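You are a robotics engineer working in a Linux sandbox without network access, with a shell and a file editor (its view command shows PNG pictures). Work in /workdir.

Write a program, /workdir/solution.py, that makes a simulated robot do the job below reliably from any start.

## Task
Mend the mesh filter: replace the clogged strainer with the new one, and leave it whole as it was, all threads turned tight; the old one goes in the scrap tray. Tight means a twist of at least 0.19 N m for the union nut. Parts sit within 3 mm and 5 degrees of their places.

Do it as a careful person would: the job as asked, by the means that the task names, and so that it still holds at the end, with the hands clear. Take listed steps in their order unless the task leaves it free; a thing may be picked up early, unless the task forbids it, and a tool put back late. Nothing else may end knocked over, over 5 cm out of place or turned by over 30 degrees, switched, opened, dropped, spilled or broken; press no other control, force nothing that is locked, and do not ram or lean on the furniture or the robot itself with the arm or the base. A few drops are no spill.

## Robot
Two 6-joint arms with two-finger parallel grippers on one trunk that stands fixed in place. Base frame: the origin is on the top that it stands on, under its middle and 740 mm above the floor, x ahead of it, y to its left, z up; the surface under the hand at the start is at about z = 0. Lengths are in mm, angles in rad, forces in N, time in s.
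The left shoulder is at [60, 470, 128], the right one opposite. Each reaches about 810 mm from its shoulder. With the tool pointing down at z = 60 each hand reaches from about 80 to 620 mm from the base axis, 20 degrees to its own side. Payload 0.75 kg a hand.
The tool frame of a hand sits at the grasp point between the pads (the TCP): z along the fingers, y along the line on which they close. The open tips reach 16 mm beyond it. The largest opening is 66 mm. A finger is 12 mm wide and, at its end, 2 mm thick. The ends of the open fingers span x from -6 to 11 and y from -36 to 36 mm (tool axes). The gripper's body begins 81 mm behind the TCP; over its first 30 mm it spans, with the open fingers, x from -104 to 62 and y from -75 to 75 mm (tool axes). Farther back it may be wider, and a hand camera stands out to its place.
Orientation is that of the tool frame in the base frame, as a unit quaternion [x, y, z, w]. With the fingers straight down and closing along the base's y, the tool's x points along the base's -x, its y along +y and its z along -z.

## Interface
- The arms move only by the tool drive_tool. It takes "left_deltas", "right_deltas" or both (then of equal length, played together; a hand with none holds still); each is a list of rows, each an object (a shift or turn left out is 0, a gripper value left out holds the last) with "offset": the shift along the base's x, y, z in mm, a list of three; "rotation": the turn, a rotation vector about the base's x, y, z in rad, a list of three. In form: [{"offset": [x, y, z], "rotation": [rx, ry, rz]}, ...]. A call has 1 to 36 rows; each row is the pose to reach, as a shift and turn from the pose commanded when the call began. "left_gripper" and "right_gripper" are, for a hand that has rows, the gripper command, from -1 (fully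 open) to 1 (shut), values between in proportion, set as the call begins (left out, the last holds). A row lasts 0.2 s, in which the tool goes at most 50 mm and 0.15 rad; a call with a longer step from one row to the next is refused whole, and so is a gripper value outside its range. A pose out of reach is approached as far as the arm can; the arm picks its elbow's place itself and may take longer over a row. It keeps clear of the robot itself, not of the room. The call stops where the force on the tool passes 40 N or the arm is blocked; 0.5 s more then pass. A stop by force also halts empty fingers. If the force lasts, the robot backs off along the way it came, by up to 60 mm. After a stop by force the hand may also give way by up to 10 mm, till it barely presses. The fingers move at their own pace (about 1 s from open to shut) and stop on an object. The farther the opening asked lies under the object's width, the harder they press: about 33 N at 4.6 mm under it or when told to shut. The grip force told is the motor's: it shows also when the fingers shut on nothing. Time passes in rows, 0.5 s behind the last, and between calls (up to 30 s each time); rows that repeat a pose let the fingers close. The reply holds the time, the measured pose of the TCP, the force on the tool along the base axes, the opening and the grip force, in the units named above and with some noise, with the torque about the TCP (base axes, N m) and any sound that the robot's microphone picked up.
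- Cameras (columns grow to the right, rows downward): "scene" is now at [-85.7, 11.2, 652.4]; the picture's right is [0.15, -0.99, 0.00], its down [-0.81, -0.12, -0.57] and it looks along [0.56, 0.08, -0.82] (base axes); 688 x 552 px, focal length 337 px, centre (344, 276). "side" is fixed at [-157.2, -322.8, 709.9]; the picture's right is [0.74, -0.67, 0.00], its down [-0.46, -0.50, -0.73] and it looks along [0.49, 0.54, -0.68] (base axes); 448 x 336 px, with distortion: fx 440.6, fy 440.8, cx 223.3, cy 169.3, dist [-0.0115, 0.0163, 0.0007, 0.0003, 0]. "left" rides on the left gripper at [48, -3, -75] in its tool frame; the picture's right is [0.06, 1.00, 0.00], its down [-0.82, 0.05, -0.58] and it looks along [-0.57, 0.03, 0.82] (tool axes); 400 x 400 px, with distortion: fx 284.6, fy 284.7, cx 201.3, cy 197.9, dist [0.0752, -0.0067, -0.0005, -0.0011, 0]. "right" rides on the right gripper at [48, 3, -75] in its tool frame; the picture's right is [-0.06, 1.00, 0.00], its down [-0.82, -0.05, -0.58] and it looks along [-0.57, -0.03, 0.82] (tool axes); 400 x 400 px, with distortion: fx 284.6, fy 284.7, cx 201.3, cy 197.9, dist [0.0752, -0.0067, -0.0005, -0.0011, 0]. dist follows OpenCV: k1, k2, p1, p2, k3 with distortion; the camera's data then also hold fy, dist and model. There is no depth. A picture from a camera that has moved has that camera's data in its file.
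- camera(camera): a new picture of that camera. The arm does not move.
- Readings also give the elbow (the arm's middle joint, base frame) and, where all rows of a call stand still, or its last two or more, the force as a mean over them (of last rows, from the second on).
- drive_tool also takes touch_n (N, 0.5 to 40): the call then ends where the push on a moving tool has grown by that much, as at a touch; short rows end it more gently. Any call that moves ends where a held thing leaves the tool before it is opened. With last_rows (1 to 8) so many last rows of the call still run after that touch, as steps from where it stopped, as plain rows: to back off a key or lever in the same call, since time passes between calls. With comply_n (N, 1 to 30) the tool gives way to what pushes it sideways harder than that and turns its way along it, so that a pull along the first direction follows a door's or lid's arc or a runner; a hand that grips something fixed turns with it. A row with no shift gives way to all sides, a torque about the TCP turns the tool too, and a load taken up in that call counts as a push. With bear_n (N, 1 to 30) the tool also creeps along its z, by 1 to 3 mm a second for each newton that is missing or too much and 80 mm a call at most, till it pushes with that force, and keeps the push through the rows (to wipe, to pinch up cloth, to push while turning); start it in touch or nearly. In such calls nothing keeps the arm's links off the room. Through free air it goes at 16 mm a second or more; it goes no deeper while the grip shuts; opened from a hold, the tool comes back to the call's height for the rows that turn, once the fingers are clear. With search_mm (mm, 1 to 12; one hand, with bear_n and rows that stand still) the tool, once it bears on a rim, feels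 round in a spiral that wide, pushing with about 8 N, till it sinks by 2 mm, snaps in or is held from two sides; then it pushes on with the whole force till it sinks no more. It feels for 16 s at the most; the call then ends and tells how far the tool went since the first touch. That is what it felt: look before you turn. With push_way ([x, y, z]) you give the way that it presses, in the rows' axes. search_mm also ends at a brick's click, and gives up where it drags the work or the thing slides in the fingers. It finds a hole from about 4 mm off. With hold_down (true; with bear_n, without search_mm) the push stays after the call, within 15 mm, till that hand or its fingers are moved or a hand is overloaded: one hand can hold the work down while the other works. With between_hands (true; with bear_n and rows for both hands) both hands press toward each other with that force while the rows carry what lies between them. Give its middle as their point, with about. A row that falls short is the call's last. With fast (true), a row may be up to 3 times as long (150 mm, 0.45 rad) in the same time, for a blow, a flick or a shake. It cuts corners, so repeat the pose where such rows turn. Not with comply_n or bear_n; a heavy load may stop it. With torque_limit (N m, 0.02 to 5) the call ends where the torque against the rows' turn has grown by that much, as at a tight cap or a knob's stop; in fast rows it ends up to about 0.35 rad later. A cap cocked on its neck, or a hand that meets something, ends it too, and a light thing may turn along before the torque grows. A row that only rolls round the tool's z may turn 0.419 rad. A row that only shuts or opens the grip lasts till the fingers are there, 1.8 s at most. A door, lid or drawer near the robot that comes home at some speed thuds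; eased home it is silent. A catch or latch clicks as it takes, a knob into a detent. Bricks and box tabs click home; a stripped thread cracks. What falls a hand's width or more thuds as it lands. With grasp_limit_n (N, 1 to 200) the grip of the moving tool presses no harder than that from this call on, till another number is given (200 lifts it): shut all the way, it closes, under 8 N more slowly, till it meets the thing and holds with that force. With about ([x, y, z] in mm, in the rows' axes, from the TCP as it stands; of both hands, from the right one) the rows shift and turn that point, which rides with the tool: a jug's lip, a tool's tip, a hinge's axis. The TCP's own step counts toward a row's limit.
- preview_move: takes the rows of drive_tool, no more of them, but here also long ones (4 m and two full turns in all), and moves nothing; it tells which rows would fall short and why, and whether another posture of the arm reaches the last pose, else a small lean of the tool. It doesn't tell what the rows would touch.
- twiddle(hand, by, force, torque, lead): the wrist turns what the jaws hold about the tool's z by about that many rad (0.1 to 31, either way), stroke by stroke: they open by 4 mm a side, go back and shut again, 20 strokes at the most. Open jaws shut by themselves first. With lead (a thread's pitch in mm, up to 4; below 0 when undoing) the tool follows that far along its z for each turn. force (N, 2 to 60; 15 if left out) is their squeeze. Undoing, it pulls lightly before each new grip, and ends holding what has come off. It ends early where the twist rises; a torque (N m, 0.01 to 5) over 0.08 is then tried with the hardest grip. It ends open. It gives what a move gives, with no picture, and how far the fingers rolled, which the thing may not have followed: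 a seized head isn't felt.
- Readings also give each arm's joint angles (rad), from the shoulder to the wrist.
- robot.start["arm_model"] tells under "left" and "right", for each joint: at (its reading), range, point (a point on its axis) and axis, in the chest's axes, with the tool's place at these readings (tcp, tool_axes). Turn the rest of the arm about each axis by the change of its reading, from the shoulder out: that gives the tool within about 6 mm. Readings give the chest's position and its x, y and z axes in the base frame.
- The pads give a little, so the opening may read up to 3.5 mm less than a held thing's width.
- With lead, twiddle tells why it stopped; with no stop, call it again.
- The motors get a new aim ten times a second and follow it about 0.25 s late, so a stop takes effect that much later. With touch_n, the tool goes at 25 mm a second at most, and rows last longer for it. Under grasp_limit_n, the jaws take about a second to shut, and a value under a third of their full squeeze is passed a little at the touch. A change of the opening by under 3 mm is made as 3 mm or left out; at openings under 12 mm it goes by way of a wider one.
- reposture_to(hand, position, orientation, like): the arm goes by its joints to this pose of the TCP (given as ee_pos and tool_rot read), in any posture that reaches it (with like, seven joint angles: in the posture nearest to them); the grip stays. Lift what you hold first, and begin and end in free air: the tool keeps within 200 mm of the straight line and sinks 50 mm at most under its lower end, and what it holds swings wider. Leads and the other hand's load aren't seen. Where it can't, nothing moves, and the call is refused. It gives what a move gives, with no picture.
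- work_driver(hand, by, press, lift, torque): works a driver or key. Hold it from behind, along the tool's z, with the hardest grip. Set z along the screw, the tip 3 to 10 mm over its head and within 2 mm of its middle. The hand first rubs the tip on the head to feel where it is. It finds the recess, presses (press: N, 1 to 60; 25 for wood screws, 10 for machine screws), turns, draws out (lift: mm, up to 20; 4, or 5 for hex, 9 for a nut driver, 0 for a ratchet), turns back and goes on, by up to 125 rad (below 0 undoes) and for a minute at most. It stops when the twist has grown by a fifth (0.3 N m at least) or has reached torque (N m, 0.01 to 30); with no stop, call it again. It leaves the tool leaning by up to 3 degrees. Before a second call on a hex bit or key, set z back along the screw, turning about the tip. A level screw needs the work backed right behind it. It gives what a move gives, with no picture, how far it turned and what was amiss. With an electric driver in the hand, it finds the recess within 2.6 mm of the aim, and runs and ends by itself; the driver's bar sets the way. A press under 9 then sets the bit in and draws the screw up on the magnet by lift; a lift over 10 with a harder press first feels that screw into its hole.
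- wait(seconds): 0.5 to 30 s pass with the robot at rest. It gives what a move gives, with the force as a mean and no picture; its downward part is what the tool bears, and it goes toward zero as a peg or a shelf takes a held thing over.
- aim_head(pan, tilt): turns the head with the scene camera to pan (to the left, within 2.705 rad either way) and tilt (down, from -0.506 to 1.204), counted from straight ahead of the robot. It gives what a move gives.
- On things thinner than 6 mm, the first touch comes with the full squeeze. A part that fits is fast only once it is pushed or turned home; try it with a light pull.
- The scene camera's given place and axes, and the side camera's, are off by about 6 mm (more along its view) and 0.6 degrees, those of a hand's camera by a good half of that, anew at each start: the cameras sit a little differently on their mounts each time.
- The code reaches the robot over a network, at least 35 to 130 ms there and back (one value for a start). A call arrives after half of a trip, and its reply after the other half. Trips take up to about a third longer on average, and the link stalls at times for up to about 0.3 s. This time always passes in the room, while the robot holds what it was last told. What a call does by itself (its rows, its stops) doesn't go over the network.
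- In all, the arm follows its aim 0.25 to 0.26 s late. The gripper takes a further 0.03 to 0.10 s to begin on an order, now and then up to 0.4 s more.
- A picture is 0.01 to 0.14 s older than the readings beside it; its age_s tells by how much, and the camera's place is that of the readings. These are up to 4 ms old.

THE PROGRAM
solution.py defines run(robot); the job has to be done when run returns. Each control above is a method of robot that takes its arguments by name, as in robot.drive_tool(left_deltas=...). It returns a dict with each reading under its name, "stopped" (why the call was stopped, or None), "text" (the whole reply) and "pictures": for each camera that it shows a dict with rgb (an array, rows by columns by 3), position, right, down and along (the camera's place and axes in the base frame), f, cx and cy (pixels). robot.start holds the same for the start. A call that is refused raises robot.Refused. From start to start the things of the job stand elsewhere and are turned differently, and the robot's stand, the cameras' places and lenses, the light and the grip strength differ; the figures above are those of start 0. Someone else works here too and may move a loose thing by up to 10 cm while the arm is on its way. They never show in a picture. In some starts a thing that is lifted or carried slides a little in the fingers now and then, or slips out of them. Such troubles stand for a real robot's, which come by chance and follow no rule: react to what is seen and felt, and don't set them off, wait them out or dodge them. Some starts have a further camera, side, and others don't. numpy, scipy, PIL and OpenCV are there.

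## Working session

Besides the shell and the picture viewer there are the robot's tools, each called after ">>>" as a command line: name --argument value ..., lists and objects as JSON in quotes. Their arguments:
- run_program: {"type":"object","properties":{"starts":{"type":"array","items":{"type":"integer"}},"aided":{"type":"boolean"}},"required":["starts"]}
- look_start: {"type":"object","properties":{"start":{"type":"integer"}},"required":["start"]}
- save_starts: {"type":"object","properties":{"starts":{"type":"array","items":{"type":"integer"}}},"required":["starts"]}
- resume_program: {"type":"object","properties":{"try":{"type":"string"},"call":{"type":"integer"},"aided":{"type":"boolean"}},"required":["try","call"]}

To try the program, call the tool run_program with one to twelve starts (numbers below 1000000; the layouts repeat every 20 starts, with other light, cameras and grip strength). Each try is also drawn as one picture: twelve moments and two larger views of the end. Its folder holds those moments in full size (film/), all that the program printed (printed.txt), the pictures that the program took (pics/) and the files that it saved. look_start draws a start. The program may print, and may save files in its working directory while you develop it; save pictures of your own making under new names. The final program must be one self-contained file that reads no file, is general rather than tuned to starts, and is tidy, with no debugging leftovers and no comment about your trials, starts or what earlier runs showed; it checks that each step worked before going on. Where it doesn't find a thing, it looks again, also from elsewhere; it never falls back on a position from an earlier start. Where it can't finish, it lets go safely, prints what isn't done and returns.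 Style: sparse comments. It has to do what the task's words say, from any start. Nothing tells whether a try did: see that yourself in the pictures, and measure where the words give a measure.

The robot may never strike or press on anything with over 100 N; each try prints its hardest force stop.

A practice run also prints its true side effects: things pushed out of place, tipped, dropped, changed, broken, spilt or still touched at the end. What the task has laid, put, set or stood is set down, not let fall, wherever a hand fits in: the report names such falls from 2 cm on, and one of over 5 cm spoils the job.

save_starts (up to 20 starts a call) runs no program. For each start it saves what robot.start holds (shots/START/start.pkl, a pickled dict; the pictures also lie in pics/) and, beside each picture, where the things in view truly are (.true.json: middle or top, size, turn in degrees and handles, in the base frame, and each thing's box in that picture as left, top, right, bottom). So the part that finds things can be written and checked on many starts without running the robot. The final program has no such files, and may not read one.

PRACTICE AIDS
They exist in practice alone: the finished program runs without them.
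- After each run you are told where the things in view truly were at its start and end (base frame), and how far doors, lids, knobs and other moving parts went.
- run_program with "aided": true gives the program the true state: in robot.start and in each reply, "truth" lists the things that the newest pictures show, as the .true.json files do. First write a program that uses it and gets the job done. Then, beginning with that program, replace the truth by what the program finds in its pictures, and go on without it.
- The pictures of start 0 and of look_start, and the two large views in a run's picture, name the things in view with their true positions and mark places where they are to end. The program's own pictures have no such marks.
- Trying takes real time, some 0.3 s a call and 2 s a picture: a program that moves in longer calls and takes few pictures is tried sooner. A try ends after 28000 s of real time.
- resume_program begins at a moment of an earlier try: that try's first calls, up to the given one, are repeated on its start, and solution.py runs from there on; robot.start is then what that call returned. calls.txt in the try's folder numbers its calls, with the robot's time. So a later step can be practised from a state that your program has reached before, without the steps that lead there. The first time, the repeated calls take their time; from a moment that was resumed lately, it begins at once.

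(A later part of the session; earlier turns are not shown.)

>>> run_program --starts '[0,11,5,17,3,8]' --aided true

```text
start 0: the program ran to its end; ended at 64 s after 32 calls; force stops 0; side effects: none; picture: runs/021_start0/film.png
truly, at the start (base frame, mm): new strainer middle [319.0, -149.0, 31.0], turned -41.0 degrees; swirl plug middle [330.0, 0.0, 117.0], turned -90.0 degrees; filter bowl middle [330.0, 0.0, 103.0], turned -90.0 degrees; light guard sleeve middle [330.0, 0.0, 99.0], turned -90.0 degrees; union nut middle [330.0, 0.0, 57.0], turned -90.0 degrees; sieve scrap top [289.0, 256.0, 4.0], turned -100.0 degrees; scrap tray middle [289.0, 256.0, 15.0], turned -100.0 degrees; filter leaflet middle [535.0, 89.0, 133.0], turned -89.0 degrees
truly, at the end (base frame, mm): new strainer middle [319.0, -149.0, 31.0], turned -41.0 degrees; swirl plug middle [330.0, 0.0, 117.0], turned -90.0 degrees; filter bowl middle [330.0, 0.0, 103.0], turned -90.0 degrees; light guard sleeve middle [330.0, 0.0, 99.0], turned -90.0 degrees; union nut middle [330.0, 0.0, 57.0], turned -90.0 degrees; sieve scrap top [289.0, 256.0, 4.0], turned -100.0 degrees; scrap tray middle [289.0, 256.0, 15.0], turned -100.0 degrees; filter leaflet middle [535.0, 89.0, 133.0], turned -89.0 degrees
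03,   4.46,   0.  ]), array([[ 1.,  0.,  0.],
       [-0.,  1.,  0.],
       [ 0.,  0.,  1.]]))
search tray [294.96 267.1    0.  ]
   strainer [ 315.03 -147.54    0.  ] 0.96
search new strainer [ 315.03 -147.54    0.  ]
   fingers 66 0.92
   plate 117 0.91 [-1.83 11.53 -2.98]
   fingers 66 0.92
   plate 78 0.88 [ 1.49 -2.99  1.02]
   fingers 69 0.95
   plate 106 0.93 [-0.55 -1.04  0.6 ]
   plate 83 0.97 [ 0.39  0.39 -0.18]
   plate 90 0.94 [ 0.32 -0.17 -0.1 ]
   fingers 64 0.88
   plate 108 0.94 [ 0.24 -0.55 -4.35]
   fingers 65 0.89
   plate 82 0.86 [0.96 1.55 0.37]
   fingers 52 0.71
   plate 84 0.94 [-0.02 -0.27 -0.35]
   plate 110 0.96 [0.03 0.55 0.7 ]
   plate 94 0.93 [ 0.29  0.02 -0.21]
===== undo the union nut call 28 time 58.3 real 44
Stopped: the right arm cannot reach [327.   4. 200.]. Not done: undo the union nut; set the bowl aside; take out the clogged strainer; lay the clogged strainer in the tray; fit the new strainer and the plug; put the bowl back; tighten the union nut
Traceback (most recent call last):
  File "solution.py", line 1041, in run
    steps[0][1]()
    ~~~~~~~~~~~^^
  File "solution.py", line 832, in unscrew
    self.over_nut(STROKE)
    ~~~~~~~~~~~~~^^^^^^^^
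  File "solution.py", line 794, in over_nut
    arm.travel(at(self.filter, OVER_FILTER), OVER_FILTER + 15)
    ~~~~~~~~~~^^^^^^^^^^^^^^^^^^^^^^^^^^^^^^^^^^^^^^^^^^^^^^^^
  File "solution.py", line 458, in travel
    self.go(at(p, height), step)
    ~~~~~~~^^^^^^^^^^^^^^^^^^^^^
  File "solution.py", line 446, in go
    stopped = self.move(p, step)
  File "solution.py", line 431, in move
    raise Trouble(f'the {self.name} arm cannot reach {np.round(p)}')
<run_path>.Trouble: the right arm cannot reach [327.   4. 200.]

29 end r [283.38 -74.18 212.12] tilt [ 0.34 -0.  ] F [5.9 8.5 3.2] Tz 0.0 w 66.0
29 end l [326.24 400.   246.34] tilt [ 0.02 -0.  ] F [ 2.4 -1.4  0.2] Tz 0.01 w 66.0
      true new strainer [319.0, -149.0, 31.0] yaw -41.0 tilt 0 [0.0, 62.0]
      true swirl plug [330.0, 0.0, 117.0] yaw -90.0 tilt 0 [104.0, 129.0]
      true filter bowl [330.0, 0.0, 103.0] yaw -90.0 tilt 0 [50.0, 156.0]
      true light guard sleeve [330.0, 0.0, 99.0] yaw -90.0 tilt 0 [66.0, 132.0]
      true union nut [330.0, 0.0, 57.0] yaw -90.0 tilt 0 [48.0, 66.0]
      true sieve scrap None yaw -100.0 tilt None None
      true scrap tray [289.0, 256.0, 15.0] yaw -100.0 tilt 0 [0.0, 30.0]
      true filter leaflet [535.0, 89.0, 133.0] yaw -89.0 tilt 0 [0.0, 265.0]
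===== end call 32 real 48

start 11: the program ran to its end; ended at 244 s after 141 calls; force stops 0; side effects: sieve old is still touched; sieve swirl is still touched; picture: runs/021_start11/film.png
truly, at the start (base frame, mm): new strainer middle [418.0, -204.0, 31.0], turned -58.0 degrees; swirl plug middle [330.0, 50.0, 117.0], turned -90.0 degrees; filter bowl middle [330.0, 50.0, 103.0], turned -90.0 degrees; light guard sleeve middle [330.0, 50.0, 99.0], turned -90.0 degrees; union nut middle [330.0, 50.0, 57.0], turned -90.0 degrees; sieve scrap top [208.0, 317.0, 4.0], turned -123.0 degrees; scrap tray middle [208.0, 317.0, 15.0], turned -123.0 degrees; filter leaflet middle [562.0, 61.0, 133.0], turned -88.0 degrees
truly, at the end (base frame, mm): new strainer middle [418.0, -204.0, 31.0], turned -58.0 degrees; swirl plug middle [324.0, -408.0, 251.0], turned -138.0 degrees; filter bowl middle [243.0, 168.0, 53.0], turned 11.0 degrees; light guard sleeve middle [243.0, 168.0, 51.0], turned -174.0 degrees; union nut middle [243.0, 168.0, 9.0], turned -174.0 degrees; clogged strainer middle [321.0, 392.0, 253.0], turned -16.0 degrees; sieve scrap top [208.0, 317.0, 4.0], turned -123.0 degrees; scrap tray middle [208.0, 317.0, 15.0], turned -123.0 degrees; filter leaflet middle [562.0, 61.0, 133.0], turned -88.0 degrees
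 [-0.6 -1.8  5.1] Tz 0.07 w 24.5
127 pull 5 r [189.16 -35.06 242.28] tilt [-0.01  0.  ] F [ -0.8  -3.8 -12.5] Tz -0.05 w 12.2
127  l [187.1  -32.97 214.85] tilt [0.01 0.  ] F [ 1.1 -5.8 10.9] Tz 0.03 w 24.5
129 pull 10 r [191.97 -29.54 257.1 ] tilt [ 0.03 -0.  ] F [ 0.7  1.1 -1.6] Tz -0.01 w 12.6
129  l [189.05 -28.14 190.36] tilt [-0.06 -0.  ] F [ 0.5 -0.9  2.1] Tz -0.04 w 24.5
131 held r [189.02 -34.58 266.32] tilt [-0.  0.] F [-1.8 -8.1 -5.8] Tz -0.04 w 12.6
      true swirl plug [177.0, -44.0, 275.0] yaw -76.0 tilt 2 [262.0, 288.0]
      true clogged strainer [179.0, -38.0, 190.0] yaw -77.0 tilt 5 [158.0, 222.0]
   refused it found no way there; nothing moved
   refused it found no way there; nothing moved
   refused it found no way there; nothing moved
   refused it found no way there; nothing moved
   refused it found no way there; nothing moved
   refused it found no way there; nothing moved
Stopped: the left wrist cannot swing over. Not done: take out the clogged strainer; lay the clogged strainer in the tray; fit the new strainer and the plug; put the bowl back; tighten the union nut
Traceback (most recent call last):
  File "solution.py", line 1041, in run
    steps[0][1]()
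    ~~~~~~~~~~~^^
  File "solution.py", line 914, in pull_strainer
    helper.swing([at(helper.shoulder - r * back, z) for z in (200, 240) for r in (340, 290, 380)], 0.)
    ~~~~~~~~~~~~^^^^^^^^^^^^^^^^^^^^^^^^^^^^^^^^^^^^^^^^^^^^^^^^^^^^^^^^^^^^^^^^^^^^^^^^^^^^^^^^^^^^^^
  File "solution.py", line 502, in swing
    raise Trouble(f'the {self.name} wrist cannot swing over')
<run_path>.Trouble: the left wrist cannot swing over

132 end r [ 331.24 -398.62  244.05] tilt [0.02 0.  ] F [-1.1  0.5  2.8] Tz 0.01 w 12.6
132 end l [188.96 -27.07 186.83] tilt [-0.07 -0.  ] F [ 0.1 -1.2  1.5] Tz -0.05 w 24.5
      true new strainer [418.0, -204.0, 31.0] yaw -58.0 tilt 0 [0.0, 62.0]
      true swirl plug [325.0, -408.0, 253.0] yaw -138.0 tilt 3 [240.0, 267.0]
      true filter bowl [243.0, 168.0, 53.0] yaw 11.0 tilt 0 [0.0, 106.0]
      true light guard sleeve [243.0, 168.0, 51.0] yaw -174.0 tilt 0 [18.0, 84.0]
      true union nut [243.0, 168.0, 9.0] yaw -174.0 tilt 0 [0.0, 18.0]
      true clogged strainer [179.0, -37.0, 189.0] yaw -77.0 tilt 5 [157.0, 221.0]
      true sieve scrap None yaw -123.0 tilt None None
      true scrap tray [208.0, 317.0, 15.0] yaw -123.0 tilt 0 [0.0, 30.0]
      true filter leaflet [562.0, 61.0, 133.0] yaw -88.0 tilt 0 [0.0, 265.0]
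===== end call 135 real 364

start 5: the program ran to its end; ended at 225 s after 133 calls; force stops 0; side effects: sieve old is still touched; sieve swirl is still touched; picture: runs/021_start5/film.png
truly, at the start (base frame, mm): new strainer middle [62.0, -125.0, 31.0], turned -17.0 degrees; swirl plug middle [230.0, -100.0, 117.0], turned -90.0 degrees; filter bowl middle [230.0, -100.0, 103.0], turned -90.0 degrees; light guard sleeve middle [230.0, -100.0, 99.0], turned -90.0 degrees; union nut middle [230.0, -100.0, 57.0], turned -90.0 degrees; sieve scrap top [104.0, 156.0, 4.0], turned -58.0 degrees; filter leaflet middle [403.0, -31.0, 133.0], turned -88.0 degrees
truly, at the end (base frame, mm): new strainer middle [62.0, -125.0, 31.0], turned -17.0 degrees; swirl plug middle [332.0, -403.0, 258.0], turned -142.0 degrees; filter bowl middle [130.0, -47.0, 53.0], turned 41.0 degrees; light guard sleeve middle [130.0, -46.0, 51.0], turned -157.0 degrees; union nut middle [130.0, -46.0, 9.0], turned -147.0 degrees; clogged strainer middle [330.0, 395.0, 246.0], turned -17.0 degrees; sieve scrap top [104.0, 156.0, 4.0], turned -58.0 degrees; scrap tray middle [104.0, 156.0, 15.0], turned -58.0 degrees; filter leaflet middle [403.0, -31.0, 133.0], turned -88.0 degrees
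lt [0. 0.] F [-0.9  1.   4.3] Tz 0.01 w 22.8
119 pull 5 r [179.11  26.86 231.67] tilt [-0.01  0.  ] F [ 2.4 12.4 -1.3] Tz 0.03 w 12.5
119  l [179.1  22.1 202.3] tilt [-0.  0.] F [-0.4 -2.   5.8] Tz 0.03 w 22.4
121 pull 10 r [175.76  30.34 245.15] tilt [0.03 0.01] F [ 1.1  3.2 -4.1] Tz -0.06 w 12.5
121  l [178.08  26.32 181.63] tilt [-0.07 -0.  ] F [ 1.6 -1.6  1.4] Tz -0.05 w 22.4
123 held r [176.9   24.4  256.47] tilt [-0.01  0.  ] F [ -3.3 -11.1  -6.4] Tz -0.02 w 12.5
      true swirl plug [178.0, 20.0, 270.0] yaw -78.0 tilt 1 [257.0, 283.0]
      true clogged strainer [180.0, 25.0, 187.0] yaw -77.0 tilt 1 [156.0, 218.0]
   refused it found no way there; nothing moved
   refused it found no way there; nothing moved
   refused it found no way there; nothing moved
   refused it found no way there; nothing moved
   refused it found no way there; nothing moved
   refused it found no way there; nothing moved
Stopped: the left wrist cannot swing over. Not done: take out the clogged strainer; lay the clogged strainer in the tray; fit the new strainer and the plug; put the bowl back; tighten the union nut
Traceback (most recent call last):
  File "solution.py", line 1041, in run
    steps[0][1]()
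    ~~~~~~~~~~~^^
  File "solution.py", line 914, in pull_strainer
    helper.swing([at(helper.shoulder - r * back, z) for z in (200, 240) for r in (340, 290, 380)], 0.)
    ~~~~~~~~~~~~^^^^^^^^^^^^^^^^^^^^^^^^^^^^^^^^^^^^^^^^^^^^^^^^^^^^^^^^^^^^^^^^^^^^^^^^^^^^^^^^^^^^^^
  File "solution.py", line 502, in swing
    raise Trouble(f'the {self.name} wrist cannot swing over')
<run_path>.Trouble: the left wrist cannot swing over

124 end r [ 329.94 -397.28  245.69] tilt [0.02 0.01] F [-0.5  0.6  4.5] Tz 0.02 w 12.5
124 end l [178.09  26.64 180.2 ] tilt [-0.08 -0.  ] F [1.  0.1 1.4] Tz -0.04 w 22.4
      true new strainer [62.0, -125.0, 31.0] yaw -17.0 tilt 0 [0.0, 62.0]
      true swirl plug [332.0, -401.0, 259.0] yaw -142.0 tilt 3 [245.0, 272.0]
      true filter bowl [130.0, -47.0, 53.0] yaw 41.0 tilt 0 [0.0, 106.0]
      true light guard sleeve [130.0, -46.0, 51.0] yaw -157.0 tilt 0 [18.0, 84.0]
      true union nut [130.0, -46.0, 9.0] yaw -147.0 tilt 0 [0.0, 18.0]
      true clogged strainer [180.0, 26.0, 186.0] yaw -77.0 tilt 1 [155.0, 217.0]
      true sieve scrap None yaw -58.0 tilt None None
      true scrap tray [104.0, 156.0, 15.0] yaw -58.0 tilt 0 [0.0, 30.0]
      true filter leaflet [403.0, -31.0, 133.0] yaw -88.0 tilt 0 [0.0, 265.0]
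===== end call 127 real 337

start 17: the program ran to its end; ended at 156 s after 86 calls; force stops 0; side effects: none; picture: runs/021_start17/film.png
truly, at the start (base frame, mm): new strainer middle [246.0, -28.0, 31.0], turned 64.0 degrees; swirl plug middle [180.0, -100.0, 117.0], turned -90.0 degrees; filter bowl middle [180.0, -100.0, 103.0], turned -90.0 degrees; light guard sleeve middle [180.0, -100.0, 99.0], turned -90.0 degrees; union nut middle [180.0, -100.0, 57.0], turned -90.0 degrees; sieve scrap top [148.0, 149.0, 4.0], turned -81.0 degrees; filter leaflet middle [480.0, -120.0, 133.0], turned -90.0 degrees
truly, at the end (base frame, mm): new strainer middle [246.0, -28.0, 31.0], turned 64.0 degrees; swirl plug middle [180.0, -100.0, 117.0], turned -90.0 degrees; filter bowl middle [179.0, -100.0, 103.0], turned -109.0 degrees; light guard sleeve middle [180.0, -100.0, 105.0], turned -161.0 degrees; union nut middle [180.0, -100.0, 63.0], turned -161.0 degrees; sieve scrap top [148.0, 149.0, 4.0], turned -81.0 degrees; filter leaflet middle [480.0, -120.0, 133.0], turned -90.0 degrees; scrap tray middle [148.0, 149.0, 15.0], turned -81.0 degrees
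] F [ 0.6  2.8 11.3] Tz 0.05 w 57.1
48 turned r [ 180.09 -106.38   77.98] tilt [-0.   -1.99] F [-2.  -4.9 11.4] Tz -0.06 w 57.1
51 nut r [ 179.43 -106.06   77.1 ] tilt [-0.    1.99] F [ 0.5  1.7 11.4] Tz 0.05 w 56.6
52 turned r [ 180.98 -106.65   78.19] tilt [-0.   -1.99] F [ 1.1 -1.4 11.1] Tz 0.01 w 56.7
55 nut r [ 179.31 -105.96   77.09] tilt [-0.    1.99] F [ 0.5  2.2 11.6] Tz 0.04 w 56.3
56 turned r [ 181.37 -106.96   77.87] tilt [ 0.   -1.99] F [ 1.3  0.9 11.9] Tz -0.06 w 56.3
59 nut r [ 180.19 -106.85   76.9 ] tilt [-0.    1.99] F [-0.2 -3.3 13.7] Tz 0.04 w 56.3
60 turned r [ 180.67 -106.78   77.09] tilt [-0.   -1.99] F [ 0.8 -1.1 11.1] Tz -0.04 w 56.3
61 lift True r [ 179.35 -107.54   82.67] tilt [-0.01 -2.  ] F [ 1.3  0.8 -6.4] Tz -0.01 w 56.3
===== set the bowl aside call 65 time 138.2 real 234
   strainer [247.6 -30.4   0. ] 0.83
search new strainer [247.6 -30.4   0. ]
Stopped: the free spot is not to be seen. Not done: set the bowl aside; take out the clogged strainer; lay the clogged strainer in the tray; fit the new strainer and the plug; put the bowl back; tighten the union nut
Traceback (most recent call last):
  File "solution.py", line 1041, in run
    steps[0][1]()
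    ~~~~~~~~~~~^^
  File "solution.py", line 858, in park_bowl
    spot = self.free_spot(self.filter + 130 * unit(at(arm.shoulder - self.filter, 0)), 55)
  File "solution.py", line 691, in free_spot
    return self.search('free spot', finder)
           ~~~~~~~~~~~^^^^^^^^^^^^^^^^^^^^^
  File "solution.py", line 636, in search
    raise Trouble(f'the {name} is not to be seen')
<run_path>.Trouble: the free spot is not to be seen

83 end r [ 329.41 -399.68  242.12] tilt [-0. -0.] F [-3.1 -1.2 -1.5] Tz 0.03 w 66.0
83 end l [329.63 400.2  242.38] tilt [0.01 0.  ] F [ 2.3 -0.6  1. ] Tz 0.0 w 66.0
      true new strainer [246.0, -28.0, 31.0] yaw 64.0 tilt 0 [0.0, 62.0]
      true swirl plug [180.0, -100.0, 117.0] yaw -90.0 tilt 0 [104.0, 129.0]
      true filter bowl [179.0, -100.0, 103.0] yaw -109.0 tilt 0 [50.0, 156.0]
      true light guard sleeve [180.0, -100.0, 105.0] yaw -161.0 tilt 0 [72.0, 138.0]
      true union nut [180.0, -100.0, 63.0] yaw -161.0 tilt 0 [54.0, 72.0]
      true clogged strainer [180.0, -100.0, 81.0] yaw -90.0 tilt 0 [50.0, 112.0]
      true sieve scrap None yaw -81.0 tilt None None
      true filter leaflet [480.0, -120.0, 133.0] yaw -90.0 tilt 0 [0.0, 265.0]
      true scrap tray [148.0, 149.0, 15.0] yaw -81.0 tilt 0 [0.0, 30.0]
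===== end call 86 real 252

start 3: the program ran to its end; ended at 504 s after 299 calls; force stops 0; side effects: none; picture: runs/021_start3/film.png
truly, at the start (base frame, mm): new strainer middle [392.0, -83.0, 31.0], turned -17.0 degrees; swirl plug middle [280.0, -150.0, 117.0], turned -90.0 degrees; filter bowl middle [280.0, -150.0, 103.0], turned -90.0 degrees; light guard sleeve middle [280.0, -150.0, 99.0], turned -90.0 degrees; union nut middle [280.0, -150.0, 57.0], turned -90.0 degrees; sieve scrap top [158.0, 96.0, 4.0], turned -107.0 degrees; filter leaflet middle [559.0, -234.0, 133.0], turned -101.0 degrees
truly, at the end (base frame, mm): new strainer middle [280.0, -150.0, 81.0], turned -12.0 degrees; swirl plug middle [280.0, -150.0, 117.0], turned -91.0 degrees; filter bowl middle [280.0, -149.0, 103.0], turned 41.0 degrees; light guard sleeve middle [281.0, -150.0, 99.0], turned -157.0 degrees; union nut middle [280.0, -150.0, 57.0], turned -155.0 degrees; clogged strainer middle [159.0, 93.0, 17.0], turned 17.0 degrees; sieve scrap top [158.0, 96.0, 4.0], turned -107.0 degrees; filter leaflet middle [559.0, -234.0, 133.0], turned -101.0 degrees; scrap tray middle [158.0, 96.0, 15.0], turned -107.0 degrees
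  1.3 14.7] Tz 0.01 w 56.7
257 turned r [ 275.37 -148.21   77.31] tilt [0.   1.97] F [ 0.2 -0.4 13.2] Tz 0.24 w 56.7
260 nut r [ 276.87 -149.11   77.21] tilt [ 0. -2.] F [-0.5 -1.4 13.5] Tz -0.03 w 56.7
261 turned r [ 275.47 -148.4    76.92] tilt [0.   1.97] F [ 0.9  0.9 14.9] Tz 0.21 w 56.4
264 nut r [ 276.75 -149.03   76.99] tilt [ 0. -2.] F [-4.  -5.6 12.3] Tz -0.03 w 56.7
   # 265 drive_tool stopped in row 20 (right hand): the torque grew by the amount asked; the commanded pose is now the measured one
265 turned r [ 274.88 -149.1    77.03] tilt [0.   0.05] F [-1.7 -0.3  1.9] Tz -0.2 w 56.4
268 press 7 r [ 274.48 -148.63   77.1 ] tilt [ 0.   -0.02] F [-2.8 -2.3  7.5] Tz 0.04 w 66.0
269 press 7 r [ 274.57 -148.63   77.1 ] tilt [ 0.   -0.02] F [-1.2 -1.6  8. ] Tz 0.04 w 66.0
270 nut r [ 275.18 -149.05   77.21] tilt [ 0.   -0.03] F [-1.6 -0.2  9.8] Tz -0.01 w 56.7
   twist 0.09 0.01 56.7
   twist 0.06 0.06 56.7
275 press 7 r [ 275.1  -149.01   77.06] tilt [-0.02 -2.02] F [-4.4 -5.4  5.7] Tz -0.11 w 66.0
276 press 7 r [ 275.21 -149.     77.04] tilt [-0.02 -2.02] F [-3.3 -4.6  7.7] Tz -0.06 w 66.0
277 nut r [ 275.19 -148.51   77.14] tilt [-0.02 -2.02] F [-2.1 -2.5  9. ] Tz 0.03 w 57.5
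278 turned r [ 275.58 -148.75   76.92] tilt [-0.01  1.95] F [-4.1 -5.2  5.6] Tz 0.19 w 57.5
281 press 7 r [ 275.69 -148.5    77.26] tilt [-0.02 -2.02] F [-6.  -6.1  9.2] Tz -0.05 w 66.0
282 press 7 r [ 275.49 -148.8    77.14] tilt [-0.02 -2.02] F [-2.9 -4.1  7.9] Tz 0.01 w 66.0
283 nut r [ 275.58 -148.41   77.15] tilt [-0.02 -2.02] F [-2.1 -1.6  9.1] Tz 0.03 w 57.2
   # 284 drive_tool stopped in row 8 (right hand): the torque grew by the amount asked; the commanded pose is now the measured one
284 turned r [ 275.56 -148.07   77.14] tilt [-0.01 -1.24] F [-0.1  0.4  2.8] Tz -0.35 w 57.2
287 press 7 r [ 276.95 -148.77   77.77] tilt [-0.01 -0.03] F [ 2.7  1.5 11.1] Tz 0.01 w 66.0
288 press 7 r [ 276.95 -148.77   77.77] tilt [-0.01 -0.03] F [ 1.5  2.1 10.3] Tz -0.01 w 66.0
289 nut r [ 275.47 -148.36   77.67] tilt [-0.01 -0.02] F [ 1.6  2.1 10.1] Tz -0.06 w 56.9
   twist 0.28 -0.01 56.9
   twist 0.35 0.03 56.9
   twist 0.42 0.08 56.9
turned 18.7
   plate 66 0.96 [-0.01  0.03 -0.05]
   outline [ 275.8  -148.87   48.55] 43 0.51
      true filter bowl [280.0, -149.0, 103.0] yaw 41.0 tilt 0 [50.0, 156.0]
      true light guard sleeve [281.0, -150.0, 99.0] yaw -157.0 tilt 0 [66.0, 132.0]
      true union nut [280.0, -150.0, 57.0] yaw -155.0 tilt 0 [48.0, 66.0]
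===== end call 299 real 840

start 8: the program ran to its end; ended at 463 s after 286 calls; force stops 0; side effects: none; picture: runs/021_start8/film.png
truly, at the start (base frame, mm): new strainer middle [261.0, -362.0, 31.0], turned 15.0 degrees; swirl plug middle [280.0, -150.0, 117.0], turned -90.0 degrees; filter bowl middle [280.0, -150.0, 103.0], turned -90.0 degrees; light guard sleeve middle [280.0, -150.0, 99.0], turned -90.0 degrees; union nut middle [280.0, -150.0, 57.0], turned -90.0 degrees; sieve scrap top [202.0, 108.0, 4.0], turned -87.0 degrees
truly, at the end (base frame, mm): new strainer middle [280.0, -150.0, 81.0], turned 41.0 degrees; swirl plug middle [280.0, -150.0, 117.0], turned -91.0 degrees; filter bowl middle [280.0, -150.0, 103.0], turned -102.0 degrees; light guard sleeve middle [280.0, -150.0, 99.0], turned -157.0 degrees; union nut middle [280.0, -150.0, 57.0], turned -164.0 degrees; clogged strainer middle [209.0, 110.0, 17.0], turned 23.0 degrees; sieve scrap top [202.0, 108.0, 4.0], turned -87.0 degrees; scrap tray middle [202.0, 108.0, 15.0], turned -87.0 degrees; filter leaflet middle [523.0, -76.0, 133.0], turned -109.0 degrees
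-0.4  1.8 11.4] Tz 0.15 w 57.4
240 nut r [ 282.84 -152.59   77.2 ] tilt [ 0.01 -2.  ] F [ 0.6  3.2 12.1] Tz -0.01 w 57.4
241 turned r [ 280.63 -151.52   77.38] tilt [0.01 1.97] F [ 1.7  2.2 10.9] Tz 0.28 w 57.0
244 nut r [ 283.42 -152.69   77.21] tilt [ 0.01 -2.  ] F [ 1.3  1.9 12.4] Tz 0.0 w 56.7
245 turned r [ 280.94 -151.64   77.46] tilt [0.   1.97] F [ 1.   2.5 11.8] Tz 0.26 w 56.7
248 nut r [ 283.42 -152.73   77.31] tilt [ 0.01 -2.  ] F [ 0.5  2.2 10.1] Tz -0.04 w 56.3
249 turned r [ 280.63 -151.14   77.46] tilt [0.01 1.98] F [ 2.1  3.2 11.8] Tz 0.2 w 56.3
252 nut r [ 283.6  -152.91   77.22] tilt [ 0.01 -2.  ] F [ 0.1  0.2 11.5] Tz 0.01 w 56.3
   # 253 drive_tool stopped in row 20 (right hand): the torque grew by the amount asked; the commanded pose is now the measured one
253 turned r [ 280.43 -152.92   77.16] tilt [0.   0.13] F [-0.2  0.6  1.7] Tz -0.07 w 56.3
256 press 7 r [ 280.64 -152.34   77.26] tilt [ 0.01 -0.02] F [-0.2  1.9  8. ] Tz 0.05 w 66.1
257 press 7 r [ 280.64 -152.24   77.26] tilt [ 0.01 -0.02] F [-0.8  1.3  7.6] Tz 0.03 w 66.1
258 nut r [ 281.13 -152.63   77.28] tilt [ 0.01 -0.02] F [-1.2  2.  10.8] Tz 0.06 w 57.0
   twist 0.1 0.01 57.0
   twist 0.14 0.07 57.0
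263 press 7 r [ 280.47 -153.09   77.38] tilt [-0.02 -2.01] F [-3.8 -4.9  4.5] Tz -0.07 w 66.1
264 press 7 r [ 280.47 -153.09   77.38] tilt [-0.02 -2.02] F [-4.3 -4.9  4.2] Tz -0.09 w 66.1
265 nut r [ 280.94 -151.97   77.31] tilt [-0.02 -2.02] F [-1.3 -0.6  7.3] Tz 0.0 w 57.0
   # 266 drive_tool stopped in row 6 (right hand): the torque grew by the amount asked; the commanded pose is now the measured one
266 turned r [ 281.3  -151.77   77.18] tilt [-0.01 -1.41] F [0.9 1.7 2.7] Tz -0.17 w 57.0
269 press 7 r [ 283.46 -152.46   78.21] tilt [-0.01 -0.03] F [ 2.7  4.6 10.4] Tz -0.01 w 66.1
270 press 7 r [ 283.37 -152.44   78.2 ] tilt [-0.01 -0.03] F [2.6 3.7 9.5] Tz -0.03 w 66.1
271 press 10 r [ 283.3  -153.05   77.75] tilt [-0.01 -0.03] F [-0.5  0.  11.1] Tz -0.03 w 66.1
272 nut r [ 281.27 -151.97   77.26] tilt [-0.01 -0.02] F [-0.2  0.8  8.7] Tz 0.03 w 56.3
   twist 0.28 -0.01 56.3
   twist 0.36 0.02 56.3
   twist 0.41 0.07 56.3
turned 18.65
   plate 67 0.96 [-0.03 -0.02 -0.01]
   outline [ 281.16 -153.22   48.88] 42 0.51
      true filter bowl [280.0, -150.0, 103.0] yaw -102.0 tilt 0 [50.0, 156.0]
      true light guard sleeve [280.0, -150.0, 99.0] yaw -157.0 tilt 0 [66.0, 132.0]
      true union nut [280.0, -150.0, 57.0] yaw -164.0 tilt 0 [48.0, 66.0]
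===== end call 282 real 822
```

```bash
cd /workdir && for s in 3 8 11 5; do echo "--- $s"; awk '/===== take out/,/===== fit the new/' runs/021_start$s/printed.txt | cut -c1-170 | head -40; done; grep -n reposture runs/021_start{3,8,11,5}/calls.txt | cut -c1-330
```

```text
--- 3
===== take out the clogged strainer call 91 time 168.6 real 268
search free spot [195.04 -48.7    0.  ]
   plate 39 0.93 [-0.1   0.09 -0.03]
      rehearse [-0.01 -1.37 -1.57]
      rehearse [ 0.58 -0.    0.53]
106 pinch r [ 275.76 -147.68  116.73] tilt [ 0.01 -0.  ] F [1.4 2.7 9.9] Tz 0.01 w 12.5
110 held r [195.2  -49.61 169.14] tilt [-0. -0.] F [ -3.1 -10.3  -5.5] Tz 0.01 w 12.5
      true swirl plug [201.0, -49.0, 236.0] yaw -75.0 tilt 2 [223.0, 250.0]
      true clogged strainer [201.0, -49.0, 201.0] yaw -75.0 tilt 2 [170.0, 232.0]
120 pull 0 r [194.9  -49.83 231.17] tilt [-0.03 -0.  ] F [ -3.6 -13.6 -14.4] Tz 0.02 w 12.5
120  l [196.42 -52.04 202.73] tilt [ 0.01 -0.  ] F [-0.3  2.3  4.7] Tz -0.08 w 22.6
122 pull 5 r [194.77 -49.21 231.67] tilt [-0.03 -0.  ] F [ -0.4  -0.5 -11.6] Tz 0.03 w 12.5
122  l [196.21 -51.7  203.51] tilt [ 0.01 -0.  ] F [ 1.6 -3.7  7.2] Tz -0.08 w 22.6
124 pull 10 r [194.63 -44.61 246.43] tilt [0.03 0.  ] F [2.8 3.8 0.1] Tz -0.01 w 12.5
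124  l [194.69 -46.57 179.43] tilt [-0.07 -0.  ] F [ 0.2 -1.5  2.3] Tz 0.01 w 22.6
126 held r [193.99 -47.4  257.23] tilt [-0.  0.] F [ -3.2 -10.5  -7.6] Tz 0.01 w 12.5
      true swirl plug [200.0, -47.0, 270.0] yaw -74.0 tilt 1 [257.0, 283.0]
      true clogged strainer [199.0, -44.0, 185.0] yaw -75.0 tilt 5 [153.0, 217.0]
===== lay the clogged strainer in the tray call 128 time 230.0 real 334
search tray [156.87  97.75   0.  ]
floor 0.83
135 press 4 l [156.16  99.01  16.49] tilt [-0.  0.] F [ 0.5 -1.4  4. ] Tz 0.02 w 22.1
===== fit the new strainer and the plug call 139 time 248.5 real 358
--- 8
===== take out the clogged strainer call 93 time 168.1 real 271
search free spot [201.22 -53.09   0.  ]
   plate 44 0.98 [-0.08 -0.07 -0.09]
      rehearse [-0.69 -0.83 -1.22]
      rehearse [ 0.59 -1.39 -0.92]
      rehearse [ 0.03  0.12 -0.21]
109 pinch r [ 282.26 -152.89  116.71] tilt [ 0.01 -0.  ] F [-1.4 -2.2  3.4] Tz -0.01 w 12.6
113 held r [199.56 -53.81 168.71] tilt [-0.  0.] F [-2.6 -9.8 -5.9] Tz 0.01 w 12.6
      true swirl plug [197.0, -50.0, 235.0] yaw -73.0 tilt 1 [222.0, 248.0]
      true clogged strainer [197.0, -50.0, 200.0] yaw -73.0 tilt 1 [168.0, 231.0]
123 pull 0 r [199.98 -53.34 231.95] tilt [-0.02  0.  ] F [ -4.1 -11.9 -15.6] Tz -0.04 w 12.6
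123  l [198.61 -56.29 205.86] tilt [0.01 0.  ] F [-0.9  1.3  4.7] Tz -0.09 w 22.8
125 pull 5 r [200.22 -52.12 233.32] tilt [-0.02  0.01] F [  0.7  -0.1 -10.1] Tz 0.04 w 12.6
125  l [199.46 -55.23 203.12] tilt [0. 0.] F [ 0.2 -3.   5.7] Tz 0.03 w 22.8
127 pull 10 r [198.48 -47.44 244.93] tilt [0.02 0.01] F [ 0.5  2.8 -2.4] Tz -0.03 w 12.6
127  l [198.21 -51.63 179.28] tilt [-0.07 -0.  ] F [ 1.  -1.3  2.7] Tz -0.02 w 22.8
129 held r [200.83 -51.93 258.72] tilt [-0. -0.] F [-3.6 -9.7 -6.7] Tz 0.01 w 12.6
      true swirl plug [198.0, -49.0, 271.0] yaw -73.0 tilt 1 [258.0, 284.0]
      true clogged strainer [196.0, -44.0, 182.0] yaw -74.0 tilt 6 [150.0, 214.0]
   refused it found no way there; nothing moved
   refused it found no way there; nothing moved
   refused it found no way there; nothing moved
   refused it found no way there; nothing moved
===== lay the clogged strainer in the tray call 131 time 227.9 real 340
search tray [209.45 107.95   0.  ]
floor 0.81
138 press 4 l [208.27 108.1   17.25] tilt [ 0. -0.] F [ 1.  -2.4  4.9] Tz 0.03 w 22.8
===== fit the new strainer and the plug call 142 time 245.4 real 364
--- 11
===== take out the clogged strainer call 93 time 174.4 real 292
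search free spot [190.84 -31.98   0.  ]
   plate 23 0.96 [-0.19 -0.04 -0.13]
      rehearse [ 0.81 -1.55 -3.84]
      rehearse [ 0.68 -1.21 -1.03]
      rehearse [-0.32 -0.77 -3.23]
      rehearse [-0.46  0.54 -0.65]
111 pinch r [341.63  57.47 117.39] tilt [0.01 0.  ] F [ 0.2 -1.2  5.3] Tz 0.0 w 12.6
115 held r [189.67 -29.36 176.72] tilt [0.01 0.  ] F [ 3.4 10.   2.3] Tz 0.0 w 12.6
      true swirl plug [177.0, -40.0, 242.0] yaw -78.0 tilt 1 [229.0, 255.0]
      true clogged strainer [178.0, -39.0, 207.0] yaw -78.0 tilt 1 [175.0, 238.0]
125 pull 0 r [188.97 -35.65 240.2 ] tilt [-0.01  0.  ] F [ -1.8  -5.8 -14.6] Tz 0.01 w 12.2
125  l [187.34 -34.34 213.79] tilt [0.02 0.  ] F [-0.6 -1.8  5.1] Tz 0.07 w 24.5
127 pull 5 r [189.16 -35.06 242.28] tilt [-0.01  0.  ] F [ -0.8  -3.8 -12.5] Tz -0.05 w 12.2
127  l [187.1  -32.97 214.85] tilt [0.01 0.  ] F [ 1.1 -5.8 10.9] Tz 0.03 w 24.5
129 pull 10 r [191.97 -29.54 257.1 ] tilt [ 0.03 -0.  ] F [ 0.7  1.1 -1.6] Tz -0.01 w 12.6
129  l [189.05 -28.14 190.36] tilt [-0.06 -0.  ] F [ 0.5 -0.9  2.1] Tz -0.04 w 24.5
131 held r [189.02 -34.58 266.32] tilt [-0.  0.] F [-1.8 -8.1 -5.8] Tz -0.04 w 12.6
      true swirl plug [177.0, -44.0, 275.0] yaw -76.0 tilt 2 [262.0, 288.0]
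      true clogged strainer [179.0, -38.0, 190.0] yaw -77.0 tilt 5 [158.0, 222.0]
   refused it found no way there; nothing moved
   refused it found no way there; nothing moved
   refused it found no way there; nothing moved
   refused it found no way there; nothing moved
   refused it found no way there; nothing moved
   refused it found no way there; nothing moved
Stopped: the left wrist cannot swing over. Not done: take out the clogged strainer; lay the clogged strainer in the tray; fit the new strainer and the plug; put the bowl 
Traceback (most recent call last):
  File "solution.py", line 1041, in run
    steps[0][1]()
    ~~~~~~~~~~~^^
  File "solution.py", line 914, in pull_strainer
    helper.swing([at(helper.shoulder - r * back, z) for z in (200, 240) for r in (340, 290, 380)], 0.)
    ~~~~~~~~~~~~^^^^^^^^^^^^^^^^^^^^^^^^^^^^^^^^^^^^^^^^^^^^^^^^^^^^^^^^^^^^^^^^^^^^^^^^^^^^^^^^^^^^^^
  File "solution.py", line 502, in swing
    raise Trouble(f'the {self.name} wrist cannot swing over')
<run_path>.Trouble: the left wrist cannot swing over

132 end r [ 331.24 -398.62  244.05] tilt [0.02 0.  ] F [-1.1  0.5  2.8] Tz 0.01 w 12.6
132 end l [188.96 -27.07 186.83] tilt [-0.07 -0.  ] F [ 0.1 -1.2  1.5] Tz -0.05 w 24.5
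--- 5
===== take out the clogged strainer call 89 time 165.2 real 271
search free spot [177.58  24.07   0.  ]
   plate 30 0.97 [-0.03 -0.    0.06]
      rehearse [ 1.05 -1.5   0.54]
      rehearse [ 0.71 -0.66 -0.19]
103 pinch r [227.36 -95.94 117.33] tilt [0.   0.01] F [ 0.6 -2.7  2.3] Tz -0.05 w 12.5
107 held r [177.31  23.42 169.03] tilt [-0. -0.] F [-2.7 -9.9 -4.9] Tz 0.0 w 12.5
      true swirl plug [178.0, 19.0, 236.0] yaw -79.0 tilt 1 [223.0, 249.0]
      true clogged strainer [179.0, 20.0, 201.0] yaw -79.0 tilt 1 [169.0, 232.0]
117 pull 0 r [177.75  23.47 229.63] tilt [-0.03 -0.01] F [ -3.1 -13.6 -14.4] Tz 0.0 w 12.5
117  l [177.63  21.1  201.61] tilt [0. 0.] F [-0.9  1.   4.3] Tz 0.01 w 22.8
119 pull 5 r [179.11  26.86 231.67] tilt [-0.01  0.  ] F [ 2.4 12.4 -1.3] Tz 0.03 w 12.5
119  l [179.1  22.1 202.3] tilt [-0.  0.] F [-0.4 -2.   5.8] Tz 0.03 w 22.4
121 pull 10 r [175.76  30.34 245.15] tilt [0.03 0.01] F [ 1.1  3.2 -4.1] Tz -0.06 w 12.5
121  l [178.08  26.32 181.63] tilt [-0.07 -0.  ] F [ 1.6 -1.6  1.4] Tz -0.05 w 22.4
123 held r [176.9   24.4  256.47] tilt [-0.01  0.  ] F [ -3.3 -11.1  -6.4] Tz -0.02 w 12.5
      true swirl plug [178.0, 20.0, 270.0] yaw -78.0 tilt 1 [257.0, 283.0]
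      true clogged strainer [180.0, 25.0, 187.0] yaw -77.0 tilt 1 [156.0, 218.0]
   refused it found no way there; nothing moved
   refused it found no way there; nothing moved
   refused it found no way there; nothing moved
   refused it found no way there; nothing moved
   refused it found no way there; nothing moved
   refused it found no way there; nothing moved
Stopped: the left wrist cannot swing over. Not done: take out the clogged strainer; lay the clogged strainer in the tray; fit the new strainer and the plug; put the bowl 
Traceback (most recent call last):
  File "solution.py", line 1041, in run
    steps[0][1]()
    ~~~~~~~~~~~^^
  File "solution.py", line 914, in pull_strainer
    helper.swing([at(helper.shoulder - r * back, z) for z in (200, 240) for r in (340, 290, 380)], 0.)
    ~~~~~~~~~~~~^^^^^^^^^^^^^^^^^^^^^^^^^^^^^^^^^^^^^^^^^^^^^^^^^^^^^^^^^^^^^^^^^^^^^^^^^^^^^^^^^^^^^^
  File "solution.py", line 502, in swing
    raise Trouble(f'the {self.name} wrist cannot swing over')
<run_path>.Trouble: the left wrist cannot swing over

124 end r [ 329.94 -397.28  245.69] tilt [0.02 0.01] F [-0.5  0.6  4.5] Tz 0.02 w 12.5
124 end l [178.09  26.64 180.2 ] tilt [-0.08 -0.  ] F [1.  0.1 1.4] Tz -0.04 w 22.4
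      true new strainer [62.0, -125.0, 31.0] yaw -17.0 tilt 0 [0.0, 62.0]
      true swirl plug [332.0, -401.0, 259.0] yaw -142.0 tilt 3 [245.0, 272.0]
runs/021_start3/calls.txt:2:2 2.2 s reposture_to
runs/021_start3/calls.txt:4:4 5.2 s reposture_to
runs/021_start3/calls.txt:113:113 203.9 s reposture_to
runs/021_start3/calls.txt:128:128 230.0 s reposture_to
runs/021_start8/calls.txt:2:2 2.1 s reposture_to
runs/021_start8/calls.txt:4:4 4.3 s reposture_to
runs/021_start8/calls.txt:116:116 201.9 s reposture_to
runs/021_start8/calls.txt:131:131 227.9 s reposture_to
runs/021_start11/calls.txt:2:2 4.2 s reposture_to
runs/021_start11/calls.txt:4:4 9.5 s reposture_to
runs/021_start11/calls.txt:118:118 216.3 s reposture_to
runs/021_start5/calls.txt:2:2 2.3 s reposture_to
runs/021_start5/calls.txt:4:4 5.7 s reposture_to
runs/021_start5/calls.txt:110:110 197.1 s reposture_to
```

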